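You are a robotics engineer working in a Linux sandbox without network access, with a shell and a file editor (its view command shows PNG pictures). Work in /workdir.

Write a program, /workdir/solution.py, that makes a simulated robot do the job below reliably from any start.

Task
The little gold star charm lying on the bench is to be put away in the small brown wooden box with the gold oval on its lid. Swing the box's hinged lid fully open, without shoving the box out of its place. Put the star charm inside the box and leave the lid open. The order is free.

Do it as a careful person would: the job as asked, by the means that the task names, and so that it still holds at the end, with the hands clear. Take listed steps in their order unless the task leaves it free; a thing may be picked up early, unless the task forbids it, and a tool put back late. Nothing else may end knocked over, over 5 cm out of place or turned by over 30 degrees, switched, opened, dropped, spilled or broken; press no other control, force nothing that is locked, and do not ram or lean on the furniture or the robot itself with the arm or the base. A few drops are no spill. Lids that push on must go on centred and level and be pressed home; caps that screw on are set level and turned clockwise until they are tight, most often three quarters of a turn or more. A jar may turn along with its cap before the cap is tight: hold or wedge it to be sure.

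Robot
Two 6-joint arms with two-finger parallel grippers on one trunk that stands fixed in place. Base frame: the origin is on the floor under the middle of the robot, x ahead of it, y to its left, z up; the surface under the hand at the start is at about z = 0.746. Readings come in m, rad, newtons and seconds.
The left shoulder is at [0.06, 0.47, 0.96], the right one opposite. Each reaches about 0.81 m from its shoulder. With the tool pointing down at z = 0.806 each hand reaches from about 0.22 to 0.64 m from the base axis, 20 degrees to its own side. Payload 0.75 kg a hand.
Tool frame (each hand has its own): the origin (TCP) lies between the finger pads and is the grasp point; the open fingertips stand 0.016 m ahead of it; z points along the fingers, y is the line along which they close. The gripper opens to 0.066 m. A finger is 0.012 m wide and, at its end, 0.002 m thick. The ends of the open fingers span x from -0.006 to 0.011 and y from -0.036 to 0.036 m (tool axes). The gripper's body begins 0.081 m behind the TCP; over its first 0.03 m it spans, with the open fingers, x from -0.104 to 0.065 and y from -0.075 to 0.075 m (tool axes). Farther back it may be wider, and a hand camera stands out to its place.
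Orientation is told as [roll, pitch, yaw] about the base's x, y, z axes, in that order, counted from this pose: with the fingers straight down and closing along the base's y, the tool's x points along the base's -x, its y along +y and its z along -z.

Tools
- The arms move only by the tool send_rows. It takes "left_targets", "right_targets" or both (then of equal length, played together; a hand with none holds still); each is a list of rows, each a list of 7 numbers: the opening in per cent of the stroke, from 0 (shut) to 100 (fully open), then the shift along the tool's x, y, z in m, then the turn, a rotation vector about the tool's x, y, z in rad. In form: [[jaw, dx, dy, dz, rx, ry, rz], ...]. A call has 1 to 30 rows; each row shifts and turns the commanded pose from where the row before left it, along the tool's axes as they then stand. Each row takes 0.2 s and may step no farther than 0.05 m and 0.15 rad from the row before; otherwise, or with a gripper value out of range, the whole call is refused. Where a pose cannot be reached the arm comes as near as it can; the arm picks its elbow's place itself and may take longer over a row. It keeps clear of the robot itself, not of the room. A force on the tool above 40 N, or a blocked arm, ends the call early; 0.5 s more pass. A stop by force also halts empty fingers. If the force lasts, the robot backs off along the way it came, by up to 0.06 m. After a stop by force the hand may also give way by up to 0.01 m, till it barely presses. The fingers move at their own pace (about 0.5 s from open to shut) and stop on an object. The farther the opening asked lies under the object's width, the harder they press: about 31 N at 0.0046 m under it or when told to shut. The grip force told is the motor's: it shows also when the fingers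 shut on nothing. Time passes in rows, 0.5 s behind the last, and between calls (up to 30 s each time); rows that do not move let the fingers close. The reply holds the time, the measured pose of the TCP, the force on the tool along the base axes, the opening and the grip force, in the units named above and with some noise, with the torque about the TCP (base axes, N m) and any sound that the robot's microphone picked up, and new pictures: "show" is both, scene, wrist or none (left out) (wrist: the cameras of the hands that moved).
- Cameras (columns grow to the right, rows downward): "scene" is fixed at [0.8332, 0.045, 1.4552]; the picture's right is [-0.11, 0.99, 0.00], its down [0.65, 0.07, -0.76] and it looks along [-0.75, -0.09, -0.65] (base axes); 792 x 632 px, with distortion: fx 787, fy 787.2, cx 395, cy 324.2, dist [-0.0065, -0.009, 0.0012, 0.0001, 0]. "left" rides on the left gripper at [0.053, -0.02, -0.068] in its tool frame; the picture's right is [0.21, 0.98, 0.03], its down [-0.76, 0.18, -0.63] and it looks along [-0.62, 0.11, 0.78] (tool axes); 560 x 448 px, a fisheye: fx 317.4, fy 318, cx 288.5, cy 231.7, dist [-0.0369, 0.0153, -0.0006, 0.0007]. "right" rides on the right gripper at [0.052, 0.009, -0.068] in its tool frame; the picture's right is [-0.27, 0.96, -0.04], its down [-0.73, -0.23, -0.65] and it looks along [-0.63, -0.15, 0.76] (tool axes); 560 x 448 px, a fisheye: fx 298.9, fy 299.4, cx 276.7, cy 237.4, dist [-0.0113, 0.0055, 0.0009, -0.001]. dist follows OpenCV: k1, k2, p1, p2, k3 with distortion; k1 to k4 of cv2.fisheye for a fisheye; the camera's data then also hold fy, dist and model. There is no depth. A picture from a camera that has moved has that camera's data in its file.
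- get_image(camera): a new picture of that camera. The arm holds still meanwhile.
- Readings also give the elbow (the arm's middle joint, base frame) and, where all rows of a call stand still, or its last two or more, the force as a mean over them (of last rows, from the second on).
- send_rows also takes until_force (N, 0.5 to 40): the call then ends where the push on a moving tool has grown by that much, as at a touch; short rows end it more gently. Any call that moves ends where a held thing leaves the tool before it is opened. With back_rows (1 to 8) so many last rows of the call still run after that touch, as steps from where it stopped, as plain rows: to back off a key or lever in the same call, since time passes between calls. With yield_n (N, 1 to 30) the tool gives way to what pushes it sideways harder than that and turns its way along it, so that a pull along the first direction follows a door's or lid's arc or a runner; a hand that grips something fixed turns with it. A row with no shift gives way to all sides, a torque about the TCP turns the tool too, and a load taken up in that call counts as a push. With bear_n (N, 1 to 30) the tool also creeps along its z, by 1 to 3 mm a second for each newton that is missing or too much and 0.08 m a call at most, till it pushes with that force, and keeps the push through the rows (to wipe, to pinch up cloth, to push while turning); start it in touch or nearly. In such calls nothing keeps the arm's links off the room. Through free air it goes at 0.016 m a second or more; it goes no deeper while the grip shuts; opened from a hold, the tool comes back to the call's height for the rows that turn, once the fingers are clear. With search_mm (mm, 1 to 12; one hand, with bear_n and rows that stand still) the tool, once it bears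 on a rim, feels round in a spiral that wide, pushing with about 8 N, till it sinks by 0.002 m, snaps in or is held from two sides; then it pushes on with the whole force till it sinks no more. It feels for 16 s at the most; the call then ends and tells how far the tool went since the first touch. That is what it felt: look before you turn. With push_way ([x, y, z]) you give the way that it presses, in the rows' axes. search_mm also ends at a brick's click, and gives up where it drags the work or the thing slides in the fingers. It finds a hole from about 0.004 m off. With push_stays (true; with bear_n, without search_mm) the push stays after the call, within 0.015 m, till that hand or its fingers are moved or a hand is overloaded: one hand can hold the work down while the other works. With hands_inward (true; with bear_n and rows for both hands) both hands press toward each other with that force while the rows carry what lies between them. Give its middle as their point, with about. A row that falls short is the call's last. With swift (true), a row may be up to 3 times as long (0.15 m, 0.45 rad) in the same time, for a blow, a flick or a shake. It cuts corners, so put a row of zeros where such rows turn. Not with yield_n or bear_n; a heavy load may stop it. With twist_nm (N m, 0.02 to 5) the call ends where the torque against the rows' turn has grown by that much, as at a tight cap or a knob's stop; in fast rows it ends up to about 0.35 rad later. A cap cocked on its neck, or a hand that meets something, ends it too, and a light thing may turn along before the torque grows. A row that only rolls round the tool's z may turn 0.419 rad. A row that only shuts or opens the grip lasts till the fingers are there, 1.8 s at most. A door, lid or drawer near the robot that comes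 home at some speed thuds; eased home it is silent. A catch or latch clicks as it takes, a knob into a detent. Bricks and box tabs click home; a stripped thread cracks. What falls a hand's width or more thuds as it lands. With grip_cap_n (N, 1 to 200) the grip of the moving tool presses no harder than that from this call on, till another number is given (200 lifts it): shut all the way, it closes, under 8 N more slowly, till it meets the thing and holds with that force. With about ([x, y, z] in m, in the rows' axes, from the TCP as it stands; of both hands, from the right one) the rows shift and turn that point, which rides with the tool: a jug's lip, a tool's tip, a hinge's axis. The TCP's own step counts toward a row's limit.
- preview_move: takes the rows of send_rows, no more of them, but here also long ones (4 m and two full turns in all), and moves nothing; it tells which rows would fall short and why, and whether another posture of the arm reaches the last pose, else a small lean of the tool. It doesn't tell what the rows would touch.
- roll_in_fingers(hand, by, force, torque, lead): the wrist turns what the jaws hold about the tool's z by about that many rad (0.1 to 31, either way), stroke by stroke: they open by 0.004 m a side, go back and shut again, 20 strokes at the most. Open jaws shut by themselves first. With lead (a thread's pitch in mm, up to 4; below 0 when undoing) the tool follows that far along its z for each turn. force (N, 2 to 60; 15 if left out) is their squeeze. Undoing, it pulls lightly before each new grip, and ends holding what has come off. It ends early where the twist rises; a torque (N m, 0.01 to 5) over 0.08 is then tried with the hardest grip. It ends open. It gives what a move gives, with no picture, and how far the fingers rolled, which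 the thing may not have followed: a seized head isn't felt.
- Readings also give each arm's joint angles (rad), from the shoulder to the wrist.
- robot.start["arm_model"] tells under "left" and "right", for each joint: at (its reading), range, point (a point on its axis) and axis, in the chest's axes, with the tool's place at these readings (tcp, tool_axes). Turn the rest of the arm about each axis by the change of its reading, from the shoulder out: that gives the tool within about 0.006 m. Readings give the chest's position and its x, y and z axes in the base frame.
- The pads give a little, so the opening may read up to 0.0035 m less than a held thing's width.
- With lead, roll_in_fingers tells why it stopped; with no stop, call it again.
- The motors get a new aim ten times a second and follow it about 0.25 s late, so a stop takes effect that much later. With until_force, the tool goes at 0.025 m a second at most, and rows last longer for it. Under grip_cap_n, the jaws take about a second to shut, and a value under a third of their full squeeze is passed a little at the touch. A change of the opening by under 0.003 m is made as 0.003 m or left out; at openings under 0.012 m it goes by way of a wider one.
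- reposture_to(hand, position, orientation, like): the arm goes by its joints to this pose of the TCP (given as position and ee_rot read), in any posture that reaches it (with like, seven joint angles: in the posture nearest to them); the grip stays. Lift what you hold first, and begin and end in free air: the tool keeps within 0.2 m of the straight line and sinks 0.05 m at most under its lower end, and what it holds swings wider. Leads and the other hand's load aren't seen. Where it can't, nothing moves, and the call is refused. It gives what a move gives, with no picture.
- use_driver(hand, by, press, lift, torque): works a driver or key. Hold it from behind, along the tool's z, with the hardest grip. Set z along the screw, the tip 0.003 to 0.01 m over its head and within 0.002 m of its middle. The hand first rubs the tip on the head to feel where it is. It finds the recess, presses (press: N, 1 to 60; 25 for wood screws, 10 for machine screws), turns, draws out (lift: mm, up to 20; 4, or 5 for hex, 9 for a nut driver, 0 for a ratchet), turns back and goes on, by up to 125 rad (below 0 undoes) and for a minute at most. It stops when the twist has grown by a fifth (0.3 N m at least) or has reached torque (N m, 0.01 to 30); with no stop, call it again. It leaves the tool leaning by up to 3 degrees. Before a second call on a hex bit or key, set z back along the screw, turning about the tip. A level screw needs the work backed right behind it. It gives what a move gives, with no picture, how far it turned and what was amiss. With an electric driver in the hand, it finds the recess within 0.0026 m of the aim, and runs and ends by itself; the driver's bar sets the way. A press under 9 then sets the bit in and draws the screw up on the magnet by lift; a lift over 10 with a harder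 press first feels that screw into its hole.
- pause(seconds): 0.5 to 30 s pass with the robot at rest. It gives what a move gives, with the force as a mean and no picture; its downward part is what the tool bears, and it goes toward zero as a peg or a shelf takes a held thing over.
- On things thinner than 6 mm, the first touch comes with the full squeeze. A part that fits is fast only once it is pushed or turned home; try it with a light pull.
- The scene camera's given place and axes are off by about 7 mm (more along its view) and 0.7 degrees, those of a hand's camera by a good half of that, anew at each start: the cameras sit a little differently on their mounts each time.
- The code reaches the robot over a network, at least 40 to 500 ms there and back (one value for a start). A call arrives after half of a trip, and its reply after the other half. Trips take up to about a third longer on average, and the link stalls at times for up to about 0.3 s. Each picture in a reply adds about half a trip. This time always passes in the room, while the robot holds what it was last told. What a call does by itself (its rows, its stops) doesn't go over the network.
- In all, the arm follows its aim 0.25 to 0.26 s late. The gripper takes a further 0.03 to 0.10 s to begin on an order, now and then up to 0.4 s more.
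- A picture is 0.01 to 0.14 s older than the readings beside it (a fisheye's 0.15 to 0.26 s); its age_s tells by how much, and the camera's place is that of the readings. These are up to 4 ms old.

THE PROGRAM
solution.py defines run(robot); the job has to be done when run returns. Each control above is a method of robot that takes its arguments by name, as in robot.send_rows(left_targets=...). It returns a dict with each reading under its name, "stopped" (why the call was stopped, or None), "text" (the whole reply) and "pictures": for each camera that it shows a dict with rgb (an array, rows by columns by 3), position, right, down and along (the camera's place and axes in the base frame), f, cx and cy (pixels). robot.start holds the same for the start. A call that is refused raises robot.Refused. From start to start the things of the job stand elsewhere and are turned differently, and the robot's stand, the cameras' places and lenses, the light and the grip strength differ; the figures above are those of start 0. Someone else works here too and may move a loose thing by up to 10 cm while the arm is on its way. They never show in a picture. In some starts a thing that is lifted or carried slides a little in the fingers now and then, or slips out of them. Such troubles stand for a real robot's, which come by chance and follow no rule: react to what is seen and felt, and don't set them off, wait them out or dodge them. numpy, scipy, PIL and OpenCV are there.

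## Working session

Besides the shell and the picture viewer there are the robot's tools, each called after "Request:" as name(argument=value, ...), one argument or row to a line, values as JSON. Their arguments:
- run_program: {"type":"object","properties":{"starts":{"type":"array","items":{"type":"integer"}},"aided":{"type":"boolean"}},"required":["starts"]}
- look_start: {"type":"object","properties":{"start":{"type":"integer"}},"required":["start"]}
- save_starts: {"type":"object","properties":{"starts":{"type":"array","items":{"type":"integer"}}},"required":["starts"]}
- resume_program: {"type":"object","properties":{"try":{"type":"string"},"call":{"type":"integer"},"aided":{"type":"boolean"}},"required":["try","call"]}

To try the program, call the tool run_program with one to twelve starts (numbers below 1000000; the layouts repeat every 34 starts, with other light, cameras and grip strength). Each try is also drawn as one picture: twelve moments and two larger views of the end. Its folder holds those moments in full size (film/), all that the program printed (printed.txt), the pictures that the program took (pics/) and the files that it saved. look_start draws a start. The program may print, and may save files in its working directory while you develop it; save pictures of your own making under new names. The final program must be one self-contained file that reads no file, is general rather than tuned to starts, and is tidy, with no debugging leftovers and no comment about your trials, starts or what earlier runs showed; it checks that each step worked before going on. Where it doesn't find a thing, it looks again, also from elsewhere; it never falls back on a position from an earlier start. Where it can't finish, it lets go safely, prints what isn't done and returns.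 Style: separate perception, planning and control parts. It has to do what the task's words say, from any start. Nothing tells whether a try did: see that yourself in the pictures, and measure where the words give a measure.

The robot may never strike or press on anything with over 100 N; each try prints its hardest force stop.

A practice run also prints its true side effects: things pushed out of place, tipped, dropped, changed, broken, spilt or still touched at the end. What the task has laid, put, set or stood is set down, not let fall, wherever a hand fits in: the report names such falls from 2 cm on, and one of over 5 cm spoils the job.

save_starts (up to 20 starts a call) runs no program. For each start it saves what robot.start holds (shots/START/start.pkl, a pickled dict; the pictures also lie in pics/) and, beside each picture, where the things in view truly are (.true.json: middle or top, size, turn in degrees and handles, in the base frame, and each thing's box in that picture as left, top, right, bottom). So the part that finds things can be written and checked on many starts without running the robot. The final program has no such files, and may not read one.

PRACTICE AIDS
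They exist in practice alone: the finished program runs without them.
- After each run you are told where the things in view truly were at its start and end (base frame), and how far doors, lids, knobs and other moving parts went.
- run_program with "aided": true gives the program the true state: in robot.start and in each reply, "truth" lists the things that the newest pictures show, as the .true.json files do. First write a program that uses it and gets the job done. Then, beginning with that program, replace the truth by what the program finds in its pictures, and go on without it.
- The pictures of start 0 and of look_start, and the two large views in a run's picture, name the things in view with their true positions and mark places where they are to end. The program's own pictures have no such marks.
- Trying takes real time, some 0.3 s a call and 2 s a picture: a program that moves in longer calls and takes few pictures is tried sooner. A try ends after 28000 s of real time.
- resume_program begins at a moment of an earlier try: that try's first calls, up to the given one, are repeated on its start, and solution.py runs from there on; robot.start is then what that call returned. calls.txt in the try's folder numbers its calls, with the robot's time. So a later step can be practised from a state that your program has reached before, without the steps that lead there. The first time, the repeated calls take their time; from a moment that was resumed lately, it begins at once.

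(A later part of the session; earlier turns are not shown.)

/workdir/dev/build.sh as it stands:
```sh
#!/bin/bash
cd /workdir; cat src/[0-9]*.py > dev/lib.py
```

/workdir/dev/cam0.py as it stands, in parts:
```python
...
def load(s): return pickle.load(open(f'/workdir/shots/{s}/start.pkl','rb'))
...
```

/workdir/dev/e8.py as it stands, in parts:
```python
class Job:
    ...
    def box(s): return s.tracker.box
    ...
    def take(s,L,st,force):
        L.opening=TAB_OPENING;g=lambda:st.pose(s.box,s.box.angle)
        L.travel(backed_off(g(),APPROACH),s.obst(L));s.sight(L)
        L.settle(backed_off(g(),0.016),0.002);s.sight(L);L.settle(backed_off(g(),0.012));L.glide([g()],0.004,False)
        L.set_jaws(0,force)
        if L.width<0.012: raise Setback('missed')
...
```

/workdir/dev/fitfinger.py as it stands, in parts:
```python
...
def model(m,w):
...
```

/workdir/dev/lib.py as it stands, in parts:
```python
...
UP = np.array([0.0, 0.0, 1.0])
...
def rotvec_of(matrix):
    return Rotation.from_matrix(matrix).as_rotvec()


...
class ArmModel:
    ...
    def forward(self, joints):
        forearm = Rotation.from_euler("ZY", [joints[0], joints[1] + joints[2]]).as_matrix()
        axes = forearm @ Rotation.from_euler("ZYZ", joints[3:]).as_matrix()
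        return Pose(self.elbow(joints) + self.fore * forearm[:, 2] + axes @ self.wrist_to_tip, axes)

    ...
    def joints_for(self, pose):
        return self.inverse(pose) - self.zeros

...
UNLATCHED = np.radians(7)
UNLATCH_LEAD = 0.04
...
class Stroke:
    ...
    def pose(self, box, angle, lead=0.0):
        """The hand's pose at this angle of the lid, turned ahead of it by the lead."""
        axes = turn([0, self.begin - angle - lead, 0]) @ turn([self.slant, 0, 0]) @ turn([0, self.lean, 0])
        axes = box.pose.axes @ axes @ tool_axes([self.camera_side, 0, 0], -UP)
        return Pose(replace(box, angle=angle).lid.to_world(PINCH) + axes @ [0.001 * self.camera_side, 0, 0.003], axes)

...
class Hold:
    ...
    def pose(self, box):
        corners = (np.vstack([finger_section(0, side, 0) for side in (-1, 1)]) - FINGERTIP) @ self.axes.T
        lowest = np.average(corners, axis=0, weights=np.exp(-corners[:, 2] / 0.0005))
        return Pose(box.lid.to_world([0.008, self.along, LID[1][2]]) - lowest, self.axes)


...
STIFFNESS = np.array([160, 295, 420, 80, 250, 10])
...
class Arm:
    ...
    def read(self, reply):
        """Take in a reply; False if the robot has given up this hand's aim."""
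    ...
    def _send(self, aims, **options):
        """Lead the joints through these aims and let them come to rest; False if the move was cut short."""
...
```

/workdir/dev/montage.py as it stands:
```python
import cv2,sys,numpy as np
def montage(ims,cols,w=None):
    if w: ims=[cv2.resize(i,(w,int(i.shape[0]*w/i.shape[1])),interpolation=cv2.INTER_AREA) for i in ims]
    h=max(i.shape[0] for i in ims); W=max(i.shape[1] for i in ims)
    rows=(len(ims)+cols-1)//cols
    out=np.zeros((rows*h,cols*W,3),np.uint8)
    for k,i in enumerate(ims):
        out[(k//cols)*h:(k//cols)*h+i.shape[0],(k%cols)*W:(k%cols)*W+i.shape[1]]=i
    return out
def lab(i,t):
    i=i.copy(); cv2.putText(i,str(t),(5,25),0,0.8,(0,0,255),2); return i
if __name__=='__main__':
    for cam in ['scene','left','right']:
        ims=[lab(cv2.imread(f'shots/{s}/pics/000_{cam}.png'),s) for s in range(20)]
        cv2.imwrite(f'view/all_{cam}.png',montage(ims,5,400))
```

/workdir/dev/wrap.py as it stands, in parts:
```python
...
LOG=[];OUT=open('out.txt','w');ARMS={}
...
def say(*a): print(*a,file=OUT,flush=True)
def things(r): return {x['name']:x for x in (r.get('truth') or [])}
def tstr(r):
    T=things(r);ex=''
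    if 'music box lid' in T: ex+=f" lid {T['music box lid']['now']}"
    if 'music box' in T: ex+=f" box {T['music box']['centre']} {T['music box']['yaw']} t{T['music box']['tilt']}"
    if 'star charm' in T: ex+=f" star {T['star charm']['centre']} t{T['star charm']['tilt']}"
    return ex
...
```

```bash
cd /workdir && cat src/30_arm.py dev/e8.py dev/wrap.py dev/show.sh dev/util.py
```

```text
# =================================================================== control

# Per joint: how far the aim has to lead it to move it up or down, the least move worth making, its stiffness.
LEAD_UP = np.array([0.003, 0.011, 0.007, 0.004, 0.004, 0.003])
LEAD_DOWN = np.array([-0.003, -0.024, -0.008, -0.004, -0.004, -0.004])
LEAST_MOVE = np.array([0.001, 0.001, 0.002, 0.003, 0.003, 0.012])
STIFFNESS = np.array([160, 295, 420, 80, 250, 10])


class Setback(Exception):
    """A step has not worked."""


class Arm:
    """Moves one soft arm accurately, by leading each joint by what its friction takes."""

    def __init__(self, robot, hand, arms):
        self.robot, self.hand, self.arms = robot, hand, arms
        self.width = self.opening = robot.start[hand + "_width"]
        picture = Picture(robot.start["pictures"][hand])
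        picture = picture.seen_from(self._tool(robot.start).inverse() @ picture.pose)
        self.camera, _ = fit_camera_mount(picture, self.width)
        self.model = ArmModel(robot.start, hand, self.camera.origin)
        self.aim = self.joints = self.model.inverse(self._tool(robot.start) @ TIP_IN_TOOL)
        self.offset, self.play = (LEAD_UP + LEAD_DOWN) / 2, (LEAD_UP - LEAD_DOWN) / 2
        self.last_way = np.zeros(6)

    @property
    def pose(self):
        return self.model.pose_at(self.joints)

    def blocks(self):
        return self.model.blocks(self.pose, self.width)

    def _tool(self, reply):
        axes = Rotation.from_euler("xyz", reply[self.hand + "_ee_rot"]).as_matrix() @ np.diag([-1.0, 1.0, -1.0])
        return Pose(np.array(reply[self.hand + "_position"]), axes)

    def read(self, reply):
        """Take in a reply; False if the robot has given up this hand's aim."""
        self.joints = self.model.inverse(self._tool(reply) @ TIP_IN_TOOL)
        self.width = reply[self.hand + "_width"]
        kept = not reply["stopped"] and f"{self.hand} hand out of reach" not in reply["text"]
        if not kept:
            self.aim, self.last_way = self.joints, np.zeros(6)
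        return kept

    def _send(self, aims, **options):
        """Lead the joints through these aims and let them come to rest; False if the move was cut short."""
        tools = [self.model.forward(aim) @ TIP_IN_TOOL.inverse() for aim in [self.aim, *aims, aims[-1]]]
        tools = tools[:1] + [pose for a, b in zip(tools, tools[1:]) for pose in between(a, b, 0.049, 0.149)]
        steps = [a.inverse() @ b for a, b in zip(tools, tools[1:])]
        jaw = min(100.0, 100 * self.opening / STROKE)
        rows = [np.r_[jaw, step.origin, rotvec_of(step.axes)].tolist() for step in steps]
        for first in range(0, len(rows), 30):
            reply = self.robot.send_rows(**{self.hand + "_targets": rows[first:first + 30]}, **options)
            kept = {hand: arm.read(reply) for hand, arm in self.arms.items()}
            if not kept[self.hand]:
                return False
        self.aim = aims[-1]
        return True

    def follow(self, route, free=True):
        """Go through these joint angles. A free move, touching nothing, also tells the joints' friction."""
        start = reached = self.joints
        aim, way, aims = self.aim, np.zeros(6), []
        for joints in route:
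            moves = np.abs(joints - reached) > LEAST_MOVE
            way = np.where(moves, np.sign(joints - reached), way)
            reached = np.where(moves, joints, reached)
            aim = np.where(moves, joints + self.offset + way * self.play, aim)
            aims.append(aim)
        done = self._send(aims)
        if done and free:
            self._learn_friction(way, np.abs(reached - start).max() < 0.1)
        return done

    def _learn_friction(self, way, short):
        surplus = (self.aim - self.joints - self.offset - way * self.play) * np.abs(way)
        turned_back = short & (way * self.last_way < 0)
        usual = (LEAD_UP - LEAD_DOWN) / 2
        play = np.clip(self.play + turned_back * way * surplus / 2, 0.5 * usual, 2 * usual)
        self.offset = self.offset + surplus - way * (play - self.play)
        self.play, self.last_way = play, np.where(way == 0, self.last_way, way)

    def glide(self, poses, step=0.01, free=True):
        """Go in straight lines through these poses, by this much in each row."""
        stops = [self.pose, *poses]
        route = [self.model.joints_for(pose) for a, b in zip(stops, stops[1:]) for pose in between(a, b, step, 0.06)]
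        least = min(0.0, self.model.leeway(self.joints).min())
        if min(self.model.leeway(joints).min() for joints in route) < least:
            raise Setback(f"the {self.hand} hand cannot reach that far")
        return self.follow(route, free)

    def settle(self, pose, tolerance=0.001):
        for _ in range(5):
            off = self.pose.inverse() @ pose
            if np.abs(off.origin).max() < tolerance and np.linalg.norm(rotvec_of(off.axes)) < 0.03:
                return
            self.glide([pose])

    def travel(self, goal, obstacles):
        route = plan_route(self.model, self.pose, goal, max(self.width, self.opening), obstacles)
        if route is None or not self.follow(route):
            raise Setback(f"the {self.hand} hand finds no free way")

    def push(self, joints, force):
        """Let the joints' springs bear with this force (N) at the fingertips, were the arm at these angles."""
        tip = self.model.forward(joints).origin
        torques = np.array([self.model.forward(joints + step).origin - tip for step in 1e-4 * np.eye(6)]) @ force / 1e-4
        strain = torques / STIFFNESS
        aim = joints + self.offset + strain + np.clip(strain, -self.play, self.play)
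        return self._send(np.linspace(self.aim, aim, int(np.abs(aim - self.aim).max() / 0.015) + 2)[1:])

    def set_jaws(self, opening, force=200):
        self.opening = opening
        self._send([self.aim], grip_cap_n=force)

    def look(self):
        picture = Picture(self.robot.get_image(camera=self.hand)["pictures"][self.hand])
        picture.hidden = finger_mask(picture.seen_from(self.camera), self.width)
        return picture.seen_from(self.pose @ TIP_IN_TOOL.inverse() @ self.camera)


class Job:
    def __init__(s,robot):
        s.robot=robot;s.arms={}
        for h in HANDS: s.arms[h]=Arm(robot,h,s.arms)
        s.models={h:a.model for h,a in s.arms.items()}
        s.tracker=BoxTracker(s.models,find_box(Picture(robot.start['pictures']['scene']),box_spread(0.01),(0.03,0.25)))
    @property
    def box(s): return s.tracker.box
    def obst(s,a): return obstacles_with(s.box)+s.arms[other_hand(a.hand)].blocks()
    def sight(s,a,lid=0.02,flip=False,use=True):
        box=s.box;p=a.look();sp=box_spread(0.012 if a.hand in s.tracker.calibrated and use else 0.07,lid)
        b=best_box(p,[box.nudged(np.array([0,0,dz,0,0,y,0])) for y in (0,-.08,.08) for dz in (0,-.012,.012)],0.05,sp,4)
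        if flip: b=right_way_round(p,b,sp)
        say('   sight',len(LOG),a.hand,round(b.score,2),(b.pose.origin-box.pose.origin)*1e3,np.degrees(rotvec_of(b.pose.axes@box.pose.axes.T)),'lid',np.degrees(b.angle).round(1))
        if use: s.tracker.update(a.hand,a.joints,b);say('      zeros',a.model.zeros*1e3,'box',s.box.pose.origin*1e3,np.degrees(s.box.yaw).round(1))
        return b
    def take(s,L,st,force):
        L.opening=TAB_OPENING;g=lambda:st.pose(s.box,s.box.angle)
        L.travel(backed_off(g(),APPROACH),s.obst(L));s.sight(L)
        L.settle(backed_off(g(),0.016),0.002);s.sight(L);L.settle(backed_off(g(),0.012));L.glide([g()],0.004,False)
        L.set_jaws(0,force)
        if L.width<0.012: raise Setback('missed')
def run(robot):
    J=Job(robot);A=J.arms
    for a in A.values(): a.travel(rest_pose(a.model),J.obst(a))
    for a in A.values():
        a.travel(plan_view(a.model,J.box.pose.to_world([0,0,0.07]),0.11,J.obst(a)),J.obst(a));J.sight(a,0.04,True)
        a.travel(rest_pose(a.model),J.obst(a))
    if J.box.angle<0.07:
        J.tracker.box=replace(J.box,angle=0)
        st,hold=plan_unlatch(J.models,J.box);say(st,hold.along)
        L,H=A[st.hand],A[hold.hand]
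        H.opening=0;H.travel(backed_off(hold.pose(J.box),APPROACH).shifted(0.01*UP),J.obst(H));J.sight(H,0.005)
        H.settle(hold.pose(J.box).shifted(0.008*UP),0.002);J.sight(H,0.005);hp=hold.pose(J.box);H.settle(hp.shifted(0.004*UP))
        H.glide([hp.shifted(-0.003*UP)],0.002,False);hq=H.joints
        H.push(hq,-5*UP+0.5*J.box.front)
        J.take(L,st,200);box=J.box
        H.push(hq,-20*UP+1*box.front)
        h0=H.pose.origin;l0=L.pose;off=L.joints-L.model.joints_for(st.pose(box,0))
        for k in (0,.15,.3,.45,.6,.8,1):
            if not L.push(L.model.joints_for(st.pose(box,k*UNLATCHED,k*UNLATCH_LEAD))+off,7*box.front+3*k*UP): break
            say('      k',k,'L',(L.pose.origin-l0.origin)@box.pose.axes*1e3,np.degrees(rotvec_of(L.pose.axes@l0.axes.T)@box.side).round(1),np.array(LOG[-1]['r'][L.hand+'_force'])@box.pose.axes,(np.array(LOG[-1]['r'][L.hand+'_wrist_torque'])@box.side).round(2),'H',(H.pose.origin-h0)@box.pose.axes*1e3,np.array(LOG[-1]['r'][H.hand+'_force'])@box.pose.axes)
        L.push(L.joints,2*UP);H.push(H.joints,0*UP);H.glide([H.pose.shifted(0.012*UP),backed_off(H.pose.shifted(0.012*UP),0.03)],0.005)
        L.set_jaws(TAB_OPENING);L.glide([backed_off(L.pose,0.03)])
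        H.travel(rest_pose(H.model),J.obst(H))
        J.tracker.box=replace(J.box,angle=UNLATCHED);J.sight(L,0.1)
        if J.box.angle<0.05: return
    for i in range(4):
        if J.box.angle>np.radians(97): break
        st=plan_stroke(J.models,J.box,{h:a.pose for h,a in A.items()});say(st);L=A[st.hand];O=A[other_hand(st.hand)]
        if np.linalg.norm(O.pose.origin-rest_pose(O.model).origin)>0.05: O.travel(rest_pose(O.model),J.obst(O))
        J.take(L,st,8);box=J.box;off=st.pose(box,box.angle).inverse()@L.pose
        for part in np.array_split(np.arange(st.end,box.angle,-0.05)[::-1],3):
            if len(part): L.glide([st.pose(box,a)@off for a in part])
        L.set_jaws(TAB_OPENING);L.glide([backed_off(L.pose,APPROACH)])
        J.tracker.box=replace(J.box,angle=st.end);J.sight(L,0.1)
    for a in A.values(): a.travel(rest_pose(a.model),J.obst(a))
    robot.get_image(camera='scene')


# ------------------------------------------------ development wrapper
import pickle,traceback,sys,time
LOG=[];OUT=open('out.txt','w');ARMS={}
np.set_printoptions(suppress=True,linewidth=220,precision=1)
def say(*a): print(*a,file=OUT,flush=True)
def things(r): return {x['name']:x for x in (r.get('truth') or [])}
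def tstr(r):
    T=things(r);ex=''
    if 'music box lid' in T: ex+=f" lid {T['music box lid']['now']}"
    if 'music box' in T: ex+=f" box {T['music box']['centre']} {T['music box']['yaw']} t{T['music box']['tilt']}"
    if 'star charm' in T: ex+=f" star {T['star charm']['centre']} t{T['star charm']['tilt']}"
    return ex
def caller():
    n=[];f=sys._getframe(2)
    while f and f.f_code.co_name not in('run','main','real_run'):
        if f.f_code.co_name not in ('_send','follow','dsend','dfollow'): n.append(f.f_code.co_name)
        f=f.f_back
    return '<'.join(n[:3])
class Spy:
    def __init__(s,r): s.r=r;s.start=r.start;s.Refused=r.Refused
    def __getattr__(s,n):
        def f(**kw):
            r=getattr(s.r,n)(**kw);LOG.append(dict(call=n,kw=kw,r=r,tag=caller()))
            odd=[k for k in r if ' ' in k and 'joints allow' not in k and not k.startswith(('left_','right_','chest'))]
            if r.get('stopped') or odd or 'sound' in r: say('   !!',len(LOG),r.get('stopped'),[(k,r[k]) for k in odd],r.get('sound'))
            return r
        return f
_s,_f,_l=Arm._send,Arm.follow,Arm.look
def dsend(s,aims,**kw):
    ok=_s(s,aims,**kw);e=LOG[-1];e.update(h=s.hand,aim=s.aim,q=s.joints,pose=(s.pose.origin,s.pose.axes));r=e['r']
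    g=s.__dict__.pop('goal',None)
    say(len(LOG),s.hand[0],e['tag'],'at',s.pose.origin*1e3,'' if g is None else f'miss {(s.reading.origin-s.model.forward(g).origin)*1e3}','w',round(s.width*1e3,1),'F',np.array(r[s.hand+'_force']).round(0),tstr(r))
    return ok
def dfollow(s,route,free=True): s.goal=route[-1];return _f(s,route,free)
def dlook(s,*a,**k):
    p=_l(s,*a,**k);LOG[-1].update(h=s.hand,cam=(p.pose.origin,p.pose.axes),mount=(s.camera.origin,s.camera.axes),width=s.width,hidden=p.hidden.astype(bool),pose=(s.pose.origin,s.pose.axes));return p
Arm._send,Arm.follow,Arm.look=dsend,dfollow,dlook
real_run=run
def run(robot):
    t=time.process_time()
    try: real_run(Spy(robot))
    except Exception: say(traceback.format_exc());print('EXC')
    finally:
        say('cpu',round(time.process_time()-t,1));pickle.dump(dict(start=robot.start,log=LOG),open('log.pkl','wb'))
#!/bin/bash
sed 's/ star.*//' $1/out.txt | grep -v -e settle -e zeros -e travel | sed -E 's/ at \[[^]]*\]//; s/ F \[[^]]*\]//; s/np.float64//g; s/([0-9]\.[0-9]{3})[0-9]+/\1/g; s/ +/ /g' | cut -c1-170
import sys,pickle,json,time,glob;sys.path.insert(0,'/workdir/dev')
import lib;from lib import *
from montage import *
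from cam0 import load,truth
from exp_base import things
np.set_printoptions(suppress=True,linewidth=200,precision=2)
def tbox(T):
    b=T['music box'];l=T['music box lid'];ax=np.array(l['axis']);f=np.cross(UP,ax)
    y1=np.arctan2(f[1],f[0]);y2=np.radians(b['yaw']-90);y=np.angle(np.exp(1j*y1)+np.exp(1j*y2))
    return Box(upright([b['centre'][0],b['centre'][1],b['centre'][2]-0.031],y),np.radians(l['now']))
def cmp(b,t):
    return f"d {(b.pose.origin-t.pose.origin)*1e3} rot {np.degrees(rotvec_of(b.pose.axes@t.pose.axes.T))} lid {np.degrees(b.angle):.1f}/{np.degrees(t.angle):.1f} sc {b.score:.2f}"
def draw(pic,rgb,edges,z=2,half=None,mid=None):
    im=cv2.resize(np.ascontiguousarray(rgb[...,::-1]),None,fx=z,fy=z,interpolation=cv2.INTER_CUBIC)
    uv=pic.project(edges.points if hasattr(edges,'points') else edges)
    for u in uv: cv2.circle(im,tuple(((u+.5)*z-.5).round().astype(int)),1,(0,255,0),-1)
    if half:
        m=(((uv.min(0)+uv.max(0))/2 if mid is None else mid)*z).astype(int);im=cv2.copyMakeBorder(im,half,half,half,half,0)[m[1]:m[1]+2*half,m[0]:m[0]+2*half]
    return im
def toolpose(r,h):
    return Pose(np.array(r[h+'_position']),Rotation.from_euler('xyz',r[h+'_ee_rot']).as_matrix()@np.diag([-1.,1,-1]))
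def mount(r,h):
    p=Picture(r['pictures'][h]);tp=toolpose(r,h);g=tp.inverse()@p.pose
    m,sc=fit_camera_mount(p.seen_from(g),r[h+'_width']);return m,sc,g
def handpic(r,h,m):
    p=Picture(r['pictures'][h]);p.hidden=finger_mask(p.seen_from(m),r[h+'_width']);p.pose=toolpose(r,h)@m;return p
```

```bash
cd /workdir && sed -i 's/s\.reading\.origin/s.model.forward(s.joints).origin/' dev/wrap.py && bash dev/build.sh && cat dev/lib.py dev/e8.py dev/wrap.py > solution.py && python -c "import ast;ast.parse(open('solution.py').read())" && echo ok
```

```text
ok
```

Request:
run_program(
  starts=[3],
  aided=true,
)

```text
start 3: the program ran to its end; ended at 88 s after 42 calls; force stops 0; side effects: none; picture: runs/011_start3/film.png
truly, at the start (base frame, m): music box lid middle [0.303, 0.152, 0.822], turned to -0.0 degrees (shut 0.0, open 100.0); star charm middle [0.348, -0.269, 0.757], turned 166.0 degrees; music box middle [0.303, 0.152, 0.785], turned 179.0 degrees; music box crank middle [0.287, 0.214, 0.784], turned to 0.5 degrees (shut 0.0, open 360.0); brush washer key middle [0.46, -0.222, 0.782], slid to -0.0 (shut 0.0, open 0.002); nail drill switch middle [0.454, 0.29, 0.784], slid to 0.0 (shut 0.0, open 0.008); nail drill middle [0.456, 0.287, 0.767], turned -52.0 degrees; nail polish cap middle [0.554, 0.239, 0.809], turned -56.0 degrees; brush washer mat middle [0.528, -0.227, 0.788], turned to -0.0 degrees (shut 0.0, open 360.0); brush washer middle [0.514, -0.226, 0.793], turned -94.0 degrees; gel brush middle [0.579, 0.373, 0.834], turned -94.0 degrees; make-up brush middle [0.537, -0.097, 0.764], turned -4.0 degrees; make-up brush middle [0.54, -0.056, 0.764], turned 9.0 degrees; make-up brush middle [0.535, -0.127, 0.764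], turned -4.0 degrees; bangle middle [0.545, 0.033, 0.763], turned -85.0 degrees; nail drill bit middle [0.511, 0.218, 0.765], turned to 0.0 degrees (shut 0.0, open 360.0)
truly, at the end (base frame, m): music box lid middle [0.302, 0.155, 0.822], turned to -0.0 degrees (shut 0.0, open 100.0); star charm middle [0.348, -0.269, 0.757], turned 166.0 degrees; music box middle [0.302, 0.155, 0.785], turned 180.0 degrees; music box crank middle [0.285, 0.217, 0.783], turned to 3.3 degrees (shut 0.0, open 360.0); nail drill switch middle [0.454, 0.29, 0.784], slid to 0.0 (shut 0.0, open 0.008); nail drill middle [0.456, 0.287, 0.767], turned -52.0 degrees; nail drill bit middle [0.511, 0.218, 0.765], turned to 0.0 degrees (shut 0.0, open 360.0); nail polish cap middle [0.554, 0.239, 0.809], turned -56.0 degrees; nail polish bottle middle [0.554, 0.239, 0.778], turned -56.0 degrees; ring middle [0.523, 0.089, 0.761], turned -85.0 degrees; felt cleaning pad middle [0.564, 0.152, 0.767]; water jug middle [0.501, -0.374, 0.817], turned -114.0 degrees; bag sealer arm middle [0.351, -0.608, 0.821], turned to -0.0 degrees (shut 0.0, open 18.0); ring middle [0.559, 0.092, 0.762], turned -85.0 degrees; nail polish cap middle [0.6, 0.309, 0.809], turned -118.0 degrees; ring dish middle [0.544, 0.05, 0.76], turned -85.0 degrees
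truly, parts that move: music box lid turns from 0 (shut) to 100 (open) degrees: -0 at the start, -0 to 0.1 on the way, -0 at the end; music box crank turns from 0 (shut) to 360 (open) degrees: 0.5 at the start, 0.5 to 3.3 on the way, 3.3 at the end; brush washer key slides from 0 (shut) to 2 (open) mm: -0 at the start, -0 to -0 on the way, -0 at the end; nail drill switch slides from 0 (shut) to 8 (open) mm: 0 at the start, 0 to 0 on the way, 0 at the end; brush washer mat turns from 0 (shut) to 360 (open) degrees: -0 at the start, -0 to -0 on the way, -0 at the end; nail drill bit turns from 0 (shut) to 360 (open) degrees: 0 at the start, 0 to 0 on the way, 0 at the end; bag sealer arm turns from 0 (shut) to 18 (open) degrees: -0 at the start, -0 to -0 on the way, -0 at the end
```

```bash
cd /workdir && sed 's/ star.*//' runs/011_start3/out.txt | sed -E 's/np.float64//g; s/([0-9]\.[0-9]{3})[0-9]+/\1/g; s/ +/ /g' | cut -c1-200
```

```text
1 l travel at [ 368.4 441.3 1040. ] miss [-1.6 1.3 0. ] w 66.0 F [14. -2. 6.] lid -0.0 box [0.303, 0.152, 0.785] 179.0 t0
2 r travel at [ 370.3 -441.2 1040.2] miss [ 0.3 -1.2 0.2] w 66.0 F [14. 2. 5.] lid -0.0 box [0.303, 0.152, 0.785] 179.0 t0
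3 l travel at [292.5 135.7 925.7] miss [-1.2 -3.8 -1.1] w 66.0 F [-6. 10. 0.] lid -0.0 box [0.303, 0.152, 0.785] 179.0 t0
 sight 4 left 0.94 [11.8 5.7 8.6] [-1.6 -0.3 -1.8] lid 0.4
 zeros [ -8.8 7.7 3.6 7.1 12.3 -31.8] box [300.1 151.8 751.4] 88.2
5 l travel at [ 367.7 438.7 1040.2] miss [-2.2 -1.3 0.1] w 66.0 F [14. -3. 3.] lid -0.0 box [0.303, 0.152, 0.785] 179.0 t0
6 r travel at [268.9 117.2 921.3] miss [-9.8 2.5 -1.4] w 66.0 F [ -8. -23. -2.] lid -0.0 box [0.303, 0.152, 0.785] 179.0 t0
 sight 7 right 0.9 [-3.5 10. 5. ] [ 1.8 1.4 -1.3] lid 0.3
 zeros [ 4.5 3. 3.4 -26.4 15.3 -14.6] box [300.8 152.6 751.9] 88.0
8 r travel at [ 368.9 -439.8 1039.9] miss [-1. 0.1 0. ] w 66.0 F [13. 2. 3.] lid -0.0 box [0.303, 0.152, 0.785] 179.0 t0
Stroke(hand='left', camera_side=1, slant=0, lean=(0.825), begin=0.0, end=(0.122)) 0
9 r travel at [294.1 107.5 865.9] miss [-5.7 3.6 -5.8] w 0.0 F [-10. -21. 0.] lid -0.0 box [0.303, 0.152, 0.785] 179.0 t0
 sight 10 right 0.91 [0.5 0.1 0.4] [ 0.2 -0.1 -0.2] lid -0.0
 zeros [ 6.2 3.1 3. -28.9 17.5 -10.2] box [300.5 152.2 752. ] 87.7
11 r glide<settle at [300.1 118.2 833.5] miss [ 0.8 -0.8 0.6] w 0.0 F [-10. -21. 1.] lid -0.0 box [0.303, 0.152, 0.785] 179.0 t0
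 sight 12 right 0.85 [ 0.1 1.1 -0.9] [ 0.8 -0.1 -0.3] lid -0.1
 zeros [ 7.8 1.9 3.8 -31.2 20.7 -6. ] box [299.6 151.9 751.2] 87.4
13 r glide<settle at [298.2 117.5 827.8] miss [ 0.2 -1.2 -0.2] w 0.0 F [2. 4. 5.] lid -0.0 box [0.303, 0.152, 0.785] 179.0 t0
14 r glide<settle at [299.3 115.7 826.3] miss [ 1.2 -3. -1.9] w 0.0 F [-11. -24. -1.] lid -0.0 box [0.303, 0.152, 0.785] 179.0 t0
15 r glide<settle at [298. 119.7 827.9] miss [-0. 0.9 -0.1] w 0.0 F [-2. -6. 2.] lid -0.0 box [0.303, 0.152, 0.785] 179.0 t0
16 r glide at [298.1 119.6 825.2] miss [-0. 0.9 4.2] w 0.0 F [ 1. -0. 5.] lid -0.0 box [0.303, 0.152, 0.785] 179.0 t0
17 r push at [298.1 119.7 825. ] w 0.0 F [ 5. 10. 8.] lid -0.0 box [0.303, 0.152, 0.785] 179.0 t0
19 l travel<take at [301.2 226.9 841.1] miss [-1.8 -1.8 -0.4] w 36.0 F [2. 2. 6.] lid -0.0 box [0.303, 0.152, 0.785] 179.0 t0
 sight 20 left 0.84 [-10.5 -1.7 -3. ] [-0.1 0.2 0.2] lid 0.9
 zeros [ 1.4 9.8 -0.5 -5.8 11.5 -26.9] box [296.2 151. 749.9] 88.5
21 l glide<settle<take at [297.2 211.5 825.7] miss [-0.5 1.5 0. ] w 36.0 F [2. 1. 7.] lid -0.0 box [0.303, 0.152, 0.785] 179.0 t0
 sight 22 left 0.83 [ 0.2 -1.2 -0.5] [-0.3 0.1 0.2] lid 1.2
 zeros [ 1.2 8.9 1.1 -5.9 9.8 -25.9] box [296.2 150.6 749.1] 88.6
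23 l glide<settle<take at [299.1 206.5 822.3] miss [ 1.6 -0.3 -0.2] w 36.0 F [-8. 5. 5.] lid -0.0 box [0.303, 0.152, 0.785] 179.0 t0
24 l glide<settle<take at [299.8 205.7 824.2] miss [ 2.3 -1. 1.6] w 36.0 F [ 10. -3. -10.] lid -0.0 box [0.303, 0.152, 0.785] 179.0 t0
25 l glide<settle<take at [297.3 205.8 822.8] miss [-0.2 -0.9 0.2] w 36.0 F [2. 0. 7.] lid -0.0 box [0.303, 0.152, 0.785] 179.0 t0
26 l glide<take at [299.1 198.1 813.2] miss [ 1.8 0. -1. ] w 36.0 F [-8. 8. 6.] lid -0.0 box [0.303, 0.152, 0.785] 179.0 t0
27 l set_jaws<take at [299.1 197.9 812.9] w 15.5 F [-6. 8. 8.] lid -0.0 box [0.304, 0.152, 0.785] 179.0 t0
28 r push at [298.6 119.6 824.8] w 0.0 F [ 5. 11. 21.] lid -0.0 box [0.304, 0.151, 0.785] 179.0 t0
29 l push at [299.2 198.1 812.9] w 15.5 F [-2. -8. -1.] lid 0.0 box [0.304, 0.151, 0.785] 179.0 t0
 k 0 L [ 0.3 0.1 -0. ] -0.1 [-8.3 1.9 -1. ] -0.06 H [ 0.2 0.1 -0. ] [10.2 -4.7 21. ]
30 l push at [299.1 198.5 812.9] w 15.5 F [ 1. -10. -8.] lid -0.0 box [0.304, 0.152, 0.785] 179.0 t0
 k 0.15 L [ 0.7 0.2 -0. ] -1.0 [-10. -1.5 -7.7] 0.52 H [ 0.4 0.1 -0. ] [10.3 -5.3 20.1]
31 l push at [298.8 199.2 813. ] w 15.5 F [ 3. -9. -11.] lid 0.0 box [0.304, 0.152, 0.785] 179.0 t0
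 k 0.3 L [1.4 0.4 0. ] -2.7 [ -8.9 -3.2 -11.3] 0.48 H [ 0.8 0.5 -0. ] [10.3 -3.6 19.7]
32 l push at [298.1 200.3 813. ] w 15.5 F [ 2. -8. -13.] lid 0.0 box [0.303, 0.153, 0.785] 179.0 t0
 k 0.45 L [2.5 1.2 0. ] -4.4 [ -7.9 -2.2 -13.3] 0.47 H [ 1.3 0.8 -0. ] [10.3 -4.3 18.5]
33 l push at [297.7 200.7 813.1] w 15.5 F [ 2. -8. -13.] lid 0.0 box [0.303, 0.154, 0.785] 180.0 t0
 k 0.6 L [2.9 1.6 0.1] -5.9 [ -7.8 -2.3 -13.3] 0.43 H [ 1.6 0.9 -0. ] [ 9.8 -4.2 19.6]
34 l push at [297. 201.4 814. ] w 15.5 F [ 4. -8. -16.] lid 0.1 box [0.302, 0.154, 0.785] 180.0 t0
 k 0.8 L [3.6 2.3 1. ] -7.9 [ -7.9 -3.8 -16.4] 0.29 H [1.8 1.1 0.1] [ 8.1 -3.6 18.1]
35 l push at [297.1 201.8 814.8] w 15.4 F [ 1. -10. -19.] lid 0.1 box [0.302, 0.155, 0.786] -180.0 t1
 k 1 L [4. 2.2 1.9] -9.8 [ -9.8 -1.5 -18.7] 0.26 H [1.9 1.3 0.1] [ 9.2 -3.6 18.9]
36 l push at [297.1 201.8 814.7] w 15.4 F [-2. 1. -4.] lid 0.0 box [0.302, 0.155, 0.786] -180.0 t1
37 r push at [297.6 121.6 827.1] w 0.0 F [1. 3. 0.] lid 0.0 box [0.302, 0.155, 0.786] 180.0 t1
38 r glide at [299.5 107.9 862.8] miss [ 2. -1.8 -3.9] w 0.0 F [11. 25. -4.] lid 0.0 box [0.302, 0.155, 0.786] 180.0 t1
39 l set_jaws at [296.6 202. 815.2] w 36.5 F [-6. 3. -2.] lid -0.0 box [0.302, 0.155, 0.785] 180.0 t0
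40 l glide at [297.4 220.5 839.6] miss [0. 0.8 0.2] w 36.5 F [10. -7. -9.] lid -0.0 box [0.302, 0.155, 0.785] 180.0 t0
41 r travel at [ 368.7 -439.9 1043.7] miss [-1.2 -0. 4. ] w 0.0 F [14. 2. 4.] lid -0.0 box [0.302, 0.155, 0.785] 180.0 t0
 sight 42 left 0.85 [ 0.9 2.9 -0. ] [-0.3 -0.2 1. ] lid 2.0
 zeros [ 0.7 10.3 1.6 -7.1 8.9 -24.9] box [296.5 153.8 748.5] 89.4
cpu 4.7
```

View /workdir/runs/011_start3/film.png

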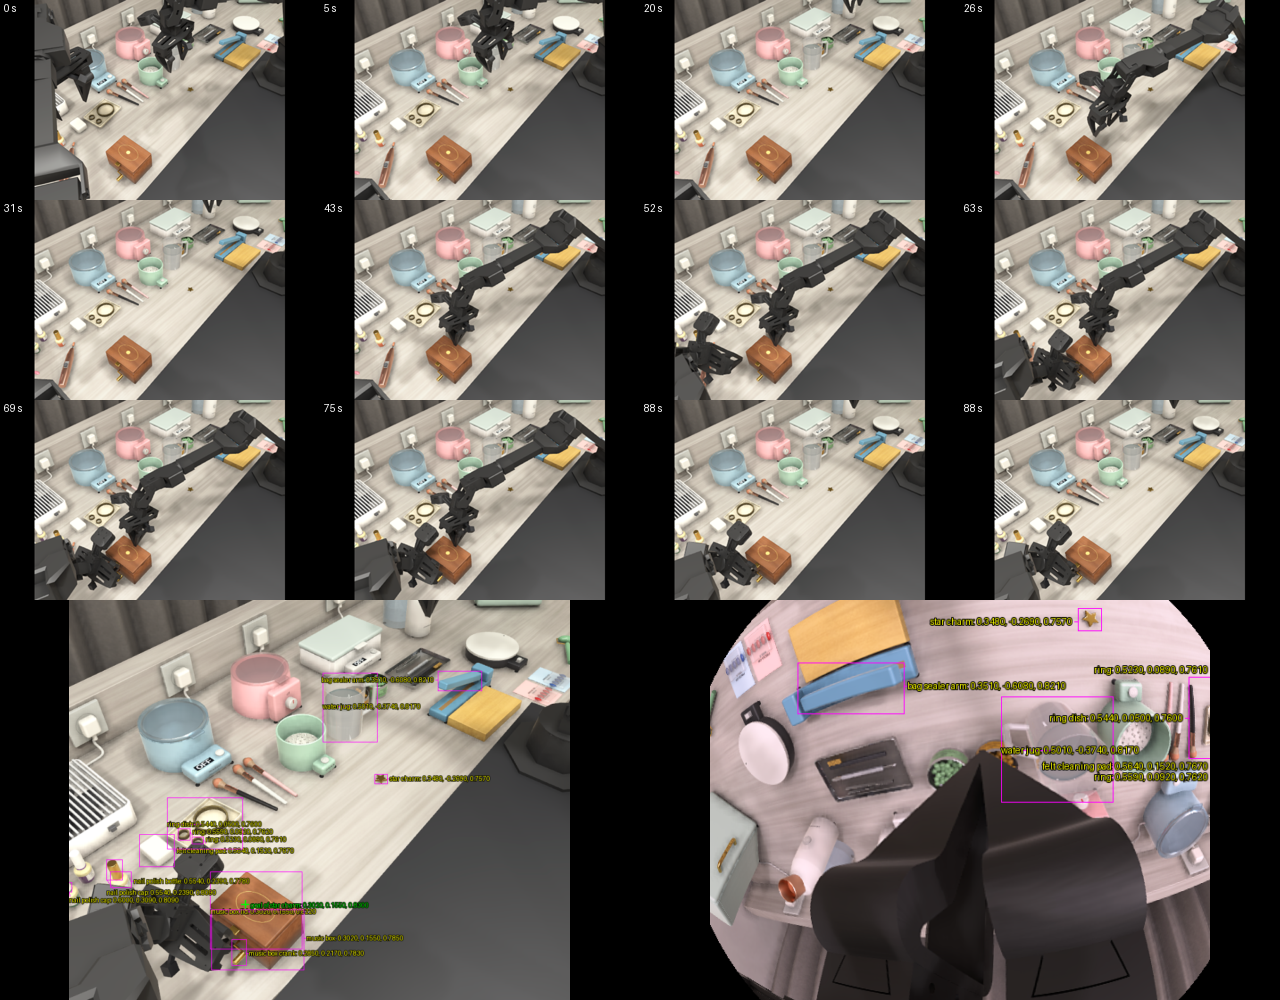

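```bash
cd /workdir && python - <<'E'
import re
s=open('src/30_arm.py').read()
s=s.replace('''        self.width = reply[self.hand + "_width"]
        kept''','''        self.width, self.load = reply[self.hand + "_width"], np.array(reply[self.hand + "_force"])
        kept''')
s=s.replace('''    def push(self, joints, force):
        """Let the joints' springs bear with this force (N) at the fingertips, were the arm at these angles."""
        tip = self.model.forward(joints).origin
        torques = np.array([self.model.forward(joints + step).origin - tip for step in 1e-4 * np.eye(6)]) @ force / 1e-4
        strain = torques / STIFFNESS
        aim = joints + self.offset + strain + np.clip(strain, -self.play, self.play)
        return self._send(np.linspace(self.aim, aim, int(np.abs(aim - self.aim).max() / 0.015) + 2)[1:])
''','''    def _wind_up(self, joints, force):
        """How far the aim has to lie beyond these joint angles for the fingertips to bear with this force (N)."""
        tip = self.model.forward(joints).origin
        levers = np.array([self.model.forward(joints + step).origin - tip for step in 1e-4 * np.eye(6)]) / 1e-4
        return levers @ force / STIFFNESS

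    def _ease_to(self, aim):
        return self._send(np.linspace(self.aim, aim, int(np.abs(aim - self.aim).max() / 0.015) + 2)[1:])

    def push(self, joints, force):
        """Make for these joint angles, and there still push with this force."""
        wind_up = self._wind_up(joints, force)
        return self._ease_to(joints + self.offset + wind_up + np.clip(wind_up, -self.play, self.play))

    def bear(self, force):
        """Bear on what the fingertips touch, so that the motors tell this force."""
        return all(self._ease_to(self.aim + share * self._wind_up(self.joints, force + self.load)) for share in (0.8, 1, 1))
''')
open('src/30_arm.py','w').write(s)
e=open('dev/e8.py').read()
a=e.index("        H.push(hq,-5*UP");b=e.index("        L.push(L.joints,2*UP)")
e=e[:a]+'''        J.take(L,st,200);box=J.box
        H.bear(-33*UP)
        h0=H.pose.origin;l0=L.pose;off=L.joints-L.model.joints_for(st.pose(box,0))
        for k in np.arange(0,1.01,0.1):
            if not L.push(L.model.joints_for(st.pose(box,k*UNLATCHED,k*UNLATCH_LEAD))+off,(4+10*k)*box.front+14*k*UP): break
            r=LOG[-1]['r'];T=things(r)
            say('      k',round(k,1),'L',(L.pose.origin-l0.origin)@box.pose.axes*1e3,np.degrees(rotvec_of(L.pose.axes@l0.axes.T)@box.side).round(1),(L.load@box.pose.axes).round(0),(np.array(r[L.hand+'_wrist_torque'])@box.side).round(2),'H',(H.pose.origin-h0)@box.pose.axes*1e3,(H.load@box.pose.axes).round(0),tstr(r))
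            if L.pose.origin[2]-l0.origin[2]>0.006: break
'''+e[b:]
open('dev/e8.py','w').write(e)
E
sed -i 's/box.lid.to_world(\[0.008, self.along/box.lid.to_world([0.007, self.along/' src/21_plan.py
cat > dev/show.sh <<'E'
#!/bin/bash
for d in "$@"; do echo "== $d"
sed 's/ star.*//' $d/out.txt | grep -v -e settle -e zeros -e travel -e _ease_to | sed -E 's/ at \[[^]]*\]//; s/ F \[[^]]*\]//; s/np.float64//g; s/([0-9]\.[0-9]{3})[0-9]+/\1/g; s/ +/ /g; s/\. / /g; s/\[ /[/g' | cut -c1-170
done
E
bash dev/build.sh && cat dev/lib.py dev/e8.py dev/wrap.py > solution.py
```

```text
(no output)
```

Request:
run_program(
  starts=[3,1,14],
  aided=true,
)

```text
start 3: the program ran to its end; ended at 120 s after 62 calls; force stops 1, the hardest at 40 N; side effects: none; picture: runs/012_start3/film.png
truly, at the start (base frame, m): music box lid middle [0.303, 0.152, 0.822], turned to -0.0 degrees (shut 0.0, open 100.0); star charm middle [0.348, -0.269, 0.757], turned 166.0 degrees; music box middle [0.303, 0.152, 0.785], turned 179.0 degrees; music box crank middle [0.287, 0.214, 0.784], turned to 0.5 degrees (shut 0.0, open 360.0); brush washer key middle [0.46, -0.222, 0.782], slid to -0.0 (shut 0.0, open 0.002); nail drill switch middle [0.454, 0.29, 0.784], slid to 0.0 (shut 0.0, open 0.008); nail drill middle [0.456, 0.287, 0.767], turned -52.0 degrees; nail polish cap middle [0.554, 0.239, 0.809], turned -56.0 degrees; brush washer mat middle [0.528, -0.227, 0.788], turned to -0.0 degrees (shut 0.0, open 360.0); brush washer middle [0.514, -0.226, 0.793], turned -94.0 degrees; gel brush middle [0.579, 0.373, 0.834], turned -94.0 degrees; make-up brush middle [0.537, -0.097, 0.764], turned -4.0 degrees; make-up brush middle [0.54, -0.056, 0.764], turned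 9.0 degrees; make-up brush middle [0.535, -0.127, 0.764], turned -4.0 degrees; bangle middle [0.545, 0.033, 0.763], turned -85.0 degrees; nail drill bit middle [0.511, 0.218, 0.765], turned to 0.0 degrees (shut 0.0, open 360.0)
truly, at the end (base frame, m): music box lid middle [0.303, 0.202, 0.822], turned to -0.0 degrees (shut 0.0, open 100.0); star charm middle [0.348, -0.269, 0.757], turned 166.0 degrees; music box middle [0.303, 0.202, 0.785], turned -180.0 degrees; music box crank middle [0.302, 0.264, 0.767], turned to 87.5 degrees (shut 0.0, open 360.0); nail drill switch middle [0.454, 0.29, 0.784], slid to 0.0 (shut 0.0, open 0.008); nail drill middle [0.456, 0.287, 0.767], turned -52.0 degrees; nail drill bit middle [0.511, 0.218, 0.765], turned to 0.0 degrees (shut 0.0, open 360.0); nail polish cap middle [0.554, 0.239, 0.809], turned -56.0 degrees; nail polish bottle middle [0.554, 0.239, 0.778], turned -56.0 degrees; water jug middle [0.501, -0.374, 0.817], turned -114.0 degrees; ring middle [0.523, 0.089, 0.761], turned -85.0 degrees; bag sealer arm middle [0.351, -0.608, 0.821], turned to -0.0 degrees (shut 0.0, open 18.0); felt cleaning pad middle [0.564, 0.152, 0.767]; ring middle [0.559, 0.092, 0.762], turned -85.0 degrees; nail polish cap middle [0.6, 0.309, 0.809], turned -118.0 degrees; ring dish middle [0.544, 0.05, 0.76], turned -85.0 degrees
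truly, parts that move: music box lid turns from 0 (shut) to 100 (open) degrees: -0 at the start, -0 to 0.1 on the way, -0 at the end; music box crank turns from 0 (shut) to 360 (open) degrees: 0.5 at the start, 0.5 to 87.5 on the way, 87.5 at the end; brush washer key slides from 0 (shut) to 2 (open) mm: -0 at the start, -0 to -0 on the way, -0 at the end; nail drill switch slides from 0 (shut) to 8 (open) mm: 0 at the start, 0 to 0 on the way, 0 at the end; brush washer mat turns from 0 (shut) to 360 (open) degrees: -0 at the start, -0 to -0 on the way, -0 at the end; nail drill bit turns from 0 (shut) to 360 (open) degrees: 0 at the start, 0 to 0 on the way, 0 at the end; bag sealer arm turns from 0 (shut) to 18 (open) degrees: -0 at the start, -0 to -0 on the way, -0 at the end
EXC

start 1: the program ran to its end; ended at 91 s after 44 calls; force stops 1, the hardest at 40 N; side effects: none; picture: runs/012_start1/film.png
truly, at the start (base frame, m): music box lid middle [0.329, 0.004, 0.822], turned to -0.0 degrees (shut 0.0, open 100.0); star charm middle [0.398, -0.161, 0.757], turned 63.0 degrees; music box middle [0.329, 0.004, 0.785], turned 98.0 degrees; music box crank middle [0.388, 0.03, 0.784], turned to 0.5 degrees (shut 0.0, open 360.0); nail drill bit middle [0.364, 0.264, 0.766], turned to 0.0 degrees (shut 0.0, open 360.0); ring middle [0.463, 0.177, 0.761], turned -68.0 degrees; bangle middle [0.5, 0.131, 0.763], turned -68.0 degrees; ring dish middle [0.494, 0.147, 0.76], turned -68.0 degrees; ring middle [0.497, 0.191, 0.762], turned -68.0 degrees; felt cleaning pad middle [0.505, 0.252, 0.768]; nail drill switch middle [0.384, 0.354, 0.784], slid to 0.0 (shut 0.0, open 0.008); make-up brush middle [0.51, 0.031, 0.764], turned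 4.0 degrees; nail drill middle [0.383, 0.35, 0.767], turned -102.0 degrees; make-up brush middle [0.513, 0.002, 0.764], turned 4.0 degrees; nail polish cap middle [0.523, 0.341, 0.809], turned -64.0 degrees; brush washer key middle [0.477, -0.147, 0.782], slid to -0.0 (shut 0.0, open 0.002)
truly, at the end (base frame, m): music box lid middle [0.329, 0.005, 0.822], turned to -0.0 degrees (shut 0.0, open 100.0); star charm middle [0.398, -0.161, 0.757], turned 63.0 degrees; music box middle [0.329, 0.005, 0.785], turned 99.0 degrees; music box crank middle [0.388, 0.031, 0.784], turned to 0.6 degrees (shut 0.0, open 360.0); make-up brush middle [0.51, 0.031, 0.764], turned 4.0 degrees; make-up brush middle [0.513, 0.002, 0.764], turned 4.0 degrees; bangle middle [0.5, 0.131, 0.763], turned -68.0 degrees; make-up brush middle [0.52, -0.041, 0.764], turned 8.0 degrees; ring dish middle [0.494, 0.147, 0.76], turned -68.0 degrees; ring middle [0.463, 0.177, 0.761], turned -68.0 degrees; brush washer key middle [0.477, -0.147, 0.782], slid to -0.0 (shut 0.0, open 0.002); ring middle [0.497, 0.191, 0.762], turned -68.0 degrees; brush washer mat middle [0.543, -0.128, 0.788], turned to -0.0 degrees (shut 0.0, open 360.0); brush washer middle [0.529, -0.132, 0.793], turned -74.0 degrees; ultrasonic cleaner key middle [0.627, 0.015, 0.788], slid to -0.0 (shut 0.0, open 0.002); bag sealer arm middle [0.4, -0.53, 0.821], turned to -0.0 degrees (shut 0.0, open 18.0)
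truly, parts that move: music box lid turns from 0 (shut) to 100 (open) degrees: -0 at the start, -0 to -0 on the way, -0 at the end; music box crank turns from 0 (shut) to 360 (open) degrees: 0.5 at the start, 0.5 to 0.8 on the way, 0.6 at the end; nail drill bit turns from 0 (shut) to 360 (open) degrees: 0 at the start, 0 to 0 on the way, 0 at the end; nail drill switch slides from 0 (shut) to 8 (open) mm: 0 at the start, 0 to 0 on the way, 0 at the end; brush washer key slides from 0 (shut) to 2 (open) mm: -0 at the start, -0 to -0 on the way, -0 at the end; bag sealer arm turns from 0 (shut) to 18 (open) degrees: -0 at the start, -0 to -0 on the way, -0 at the end; brush washer mat turns from 0 (shut) to 360 (open) degrees: -0 at the start, -0 to -0 on the way, -0 at the end; ultrasonic cleaner key slides from 0 (shut) to 2 (open) mm: -0 at the start, -0 to -0 on the way, -0 at the end

start 14: the program ran to its end; ended at 93 s after 48 calls; force stops 1, the hardest at 40 N; side effects: none; picture: runs/012_start14/film.png
truly, at the start (base frame, m): music box lid middle [0.422, 0.0, 0.811], turned to -0.0 degrees (shut 0.0, open 100.0); star charm middle [0.314, -0.091, 0.746], turned -92.0 degrees; music box middle [0.422, 0.0, 0.774], turned 134.0 degrees; music box crank middle [0.455, 0.055, 0.773], turned to 0.5 degrees (shut 0.0, open 360.0); brush washer key middle [0.561, -0.152, 0.771], slid to -0.0 (shut 0.0, open 0.002); nail drill bit middle [0.45, 0.205, 0.754], turned to 0.0 degrees (shut 0.0, open 360.0); nail drill switch middle [0.448, 0.296, 0.773], slid to 0.0 (shut 0.0, open 0.008); nail drill middle [0.448, 0.293, 0.756], turned -89.0 degrees; brush washer mat middle [0.616, -0.193, 0.776], turned to -0.0 degrees (shut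 0.0, open 360.0); brush washer middle [0.604, -0.184, 0.781], turned -126.0 degrees; water jug middle [0.575, -0.339, 0.806], turned -109.0 degrees; bangle middle [0.526, 0.068, 0.751], turned -126.0 degrees; ring middle [0.545, 0.125, 0.75], turned -126.0 degrees; make-up brush middle [0.585, -0.06, 0.753], turned 1.0 degrees; ring dish middle [0.536, 0.081, 0.749], turned -126.0 degrees; make-up brush middle [0.598, -0.1, 0.753], turned -10.0 degrees
truly, at the end (base frame, m): music box lid middle [0.423, -0.001, 0.811], turned to -0.0 degrees (shut 0.0, open 100.0); star charm middle [0.314, -0.091, 0.746], turned -92.0 degrees; music box middle [0.423, -0.001, 0.774], turned 133.0 degrees; music box crank middle [0.457, 0.054, 0.773], turned to 1.1 degrees (shut 0.0, open 360.0); bangle middle [0.526, 0.068, 0.751], turned -126.0 degrees; ring dish middle [0.536, 0.081, 0.749], turned -126.0 degrees; ring middle [0.545, 0.125, 0.75], turned -126.0 degrees; ring middle [0.576, 0.103, 0.75], turned -126.0 degrees; nail drill bit middle [0.45, 0.205, 0.754], turned to 0.0 degrees (shut 0.0, open 360.0); make-up brush middle [0.584, -0.03, 0.753], turned 1.0 degrees; make-up brush middle [0.585, -0.06, 0.753], turned 1.0 degrees; felt cleaning pad middle [0.589, 0.19, 0.756]; brush washer key middle [0.561, -0.152, 0.771], slid to -0.0 (shut 0.0, open 0.002); make-up brush middle [0.598, -0.1, 0.753], turned -10.0 degrees; nail drill switch middle [0.448, 0.296, 0.773], slid to 0.0 (shut 0.0, open 0.008); ultrasonic cleaner key middle [0.7, -0.052, 0.777], slid to -0.0 (shut 0.0, open 0.002)
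truly, parts that move: music box lid turns from 0 (shut) to 100 (open) degrees: -0 at the start, -0 to 0.1 on the way, -0 at the end; music box crank turns from 0 (shut) to 360 (open) degrees: 0.5 at the start, 0.5 to 1.1 on the way, 1.1 at the end; brush washer key slides from 0 (shut) to 2 (open) mm: -0 at the start, -0 to -0 on the way, -0 at the end; nail drill bit turns from 0 (shut) to 360 (open) degrees: 0 at the start, 0 to 0 on the way, 0 at the end; nail drill switch slides from 0 (shut) to 8 (open) mm: 0 at the start, 0 to 0 on the way, 0 at the end; brush washer mat turns from 0 (shut) to 360 (open) degrees: -0 at the start, -0 to -0 on the way, -0 at the end; bag sealer arm turns from 0 (shut) to 18 (open) degrees: -0 at the start, -0 to -0 on the way, -0 at the end; ultrasonic cleaner key slides from 0 (shut) to 2 (open) mm: -0 at the start, -0 to -0 on the way, -0 at the end
```

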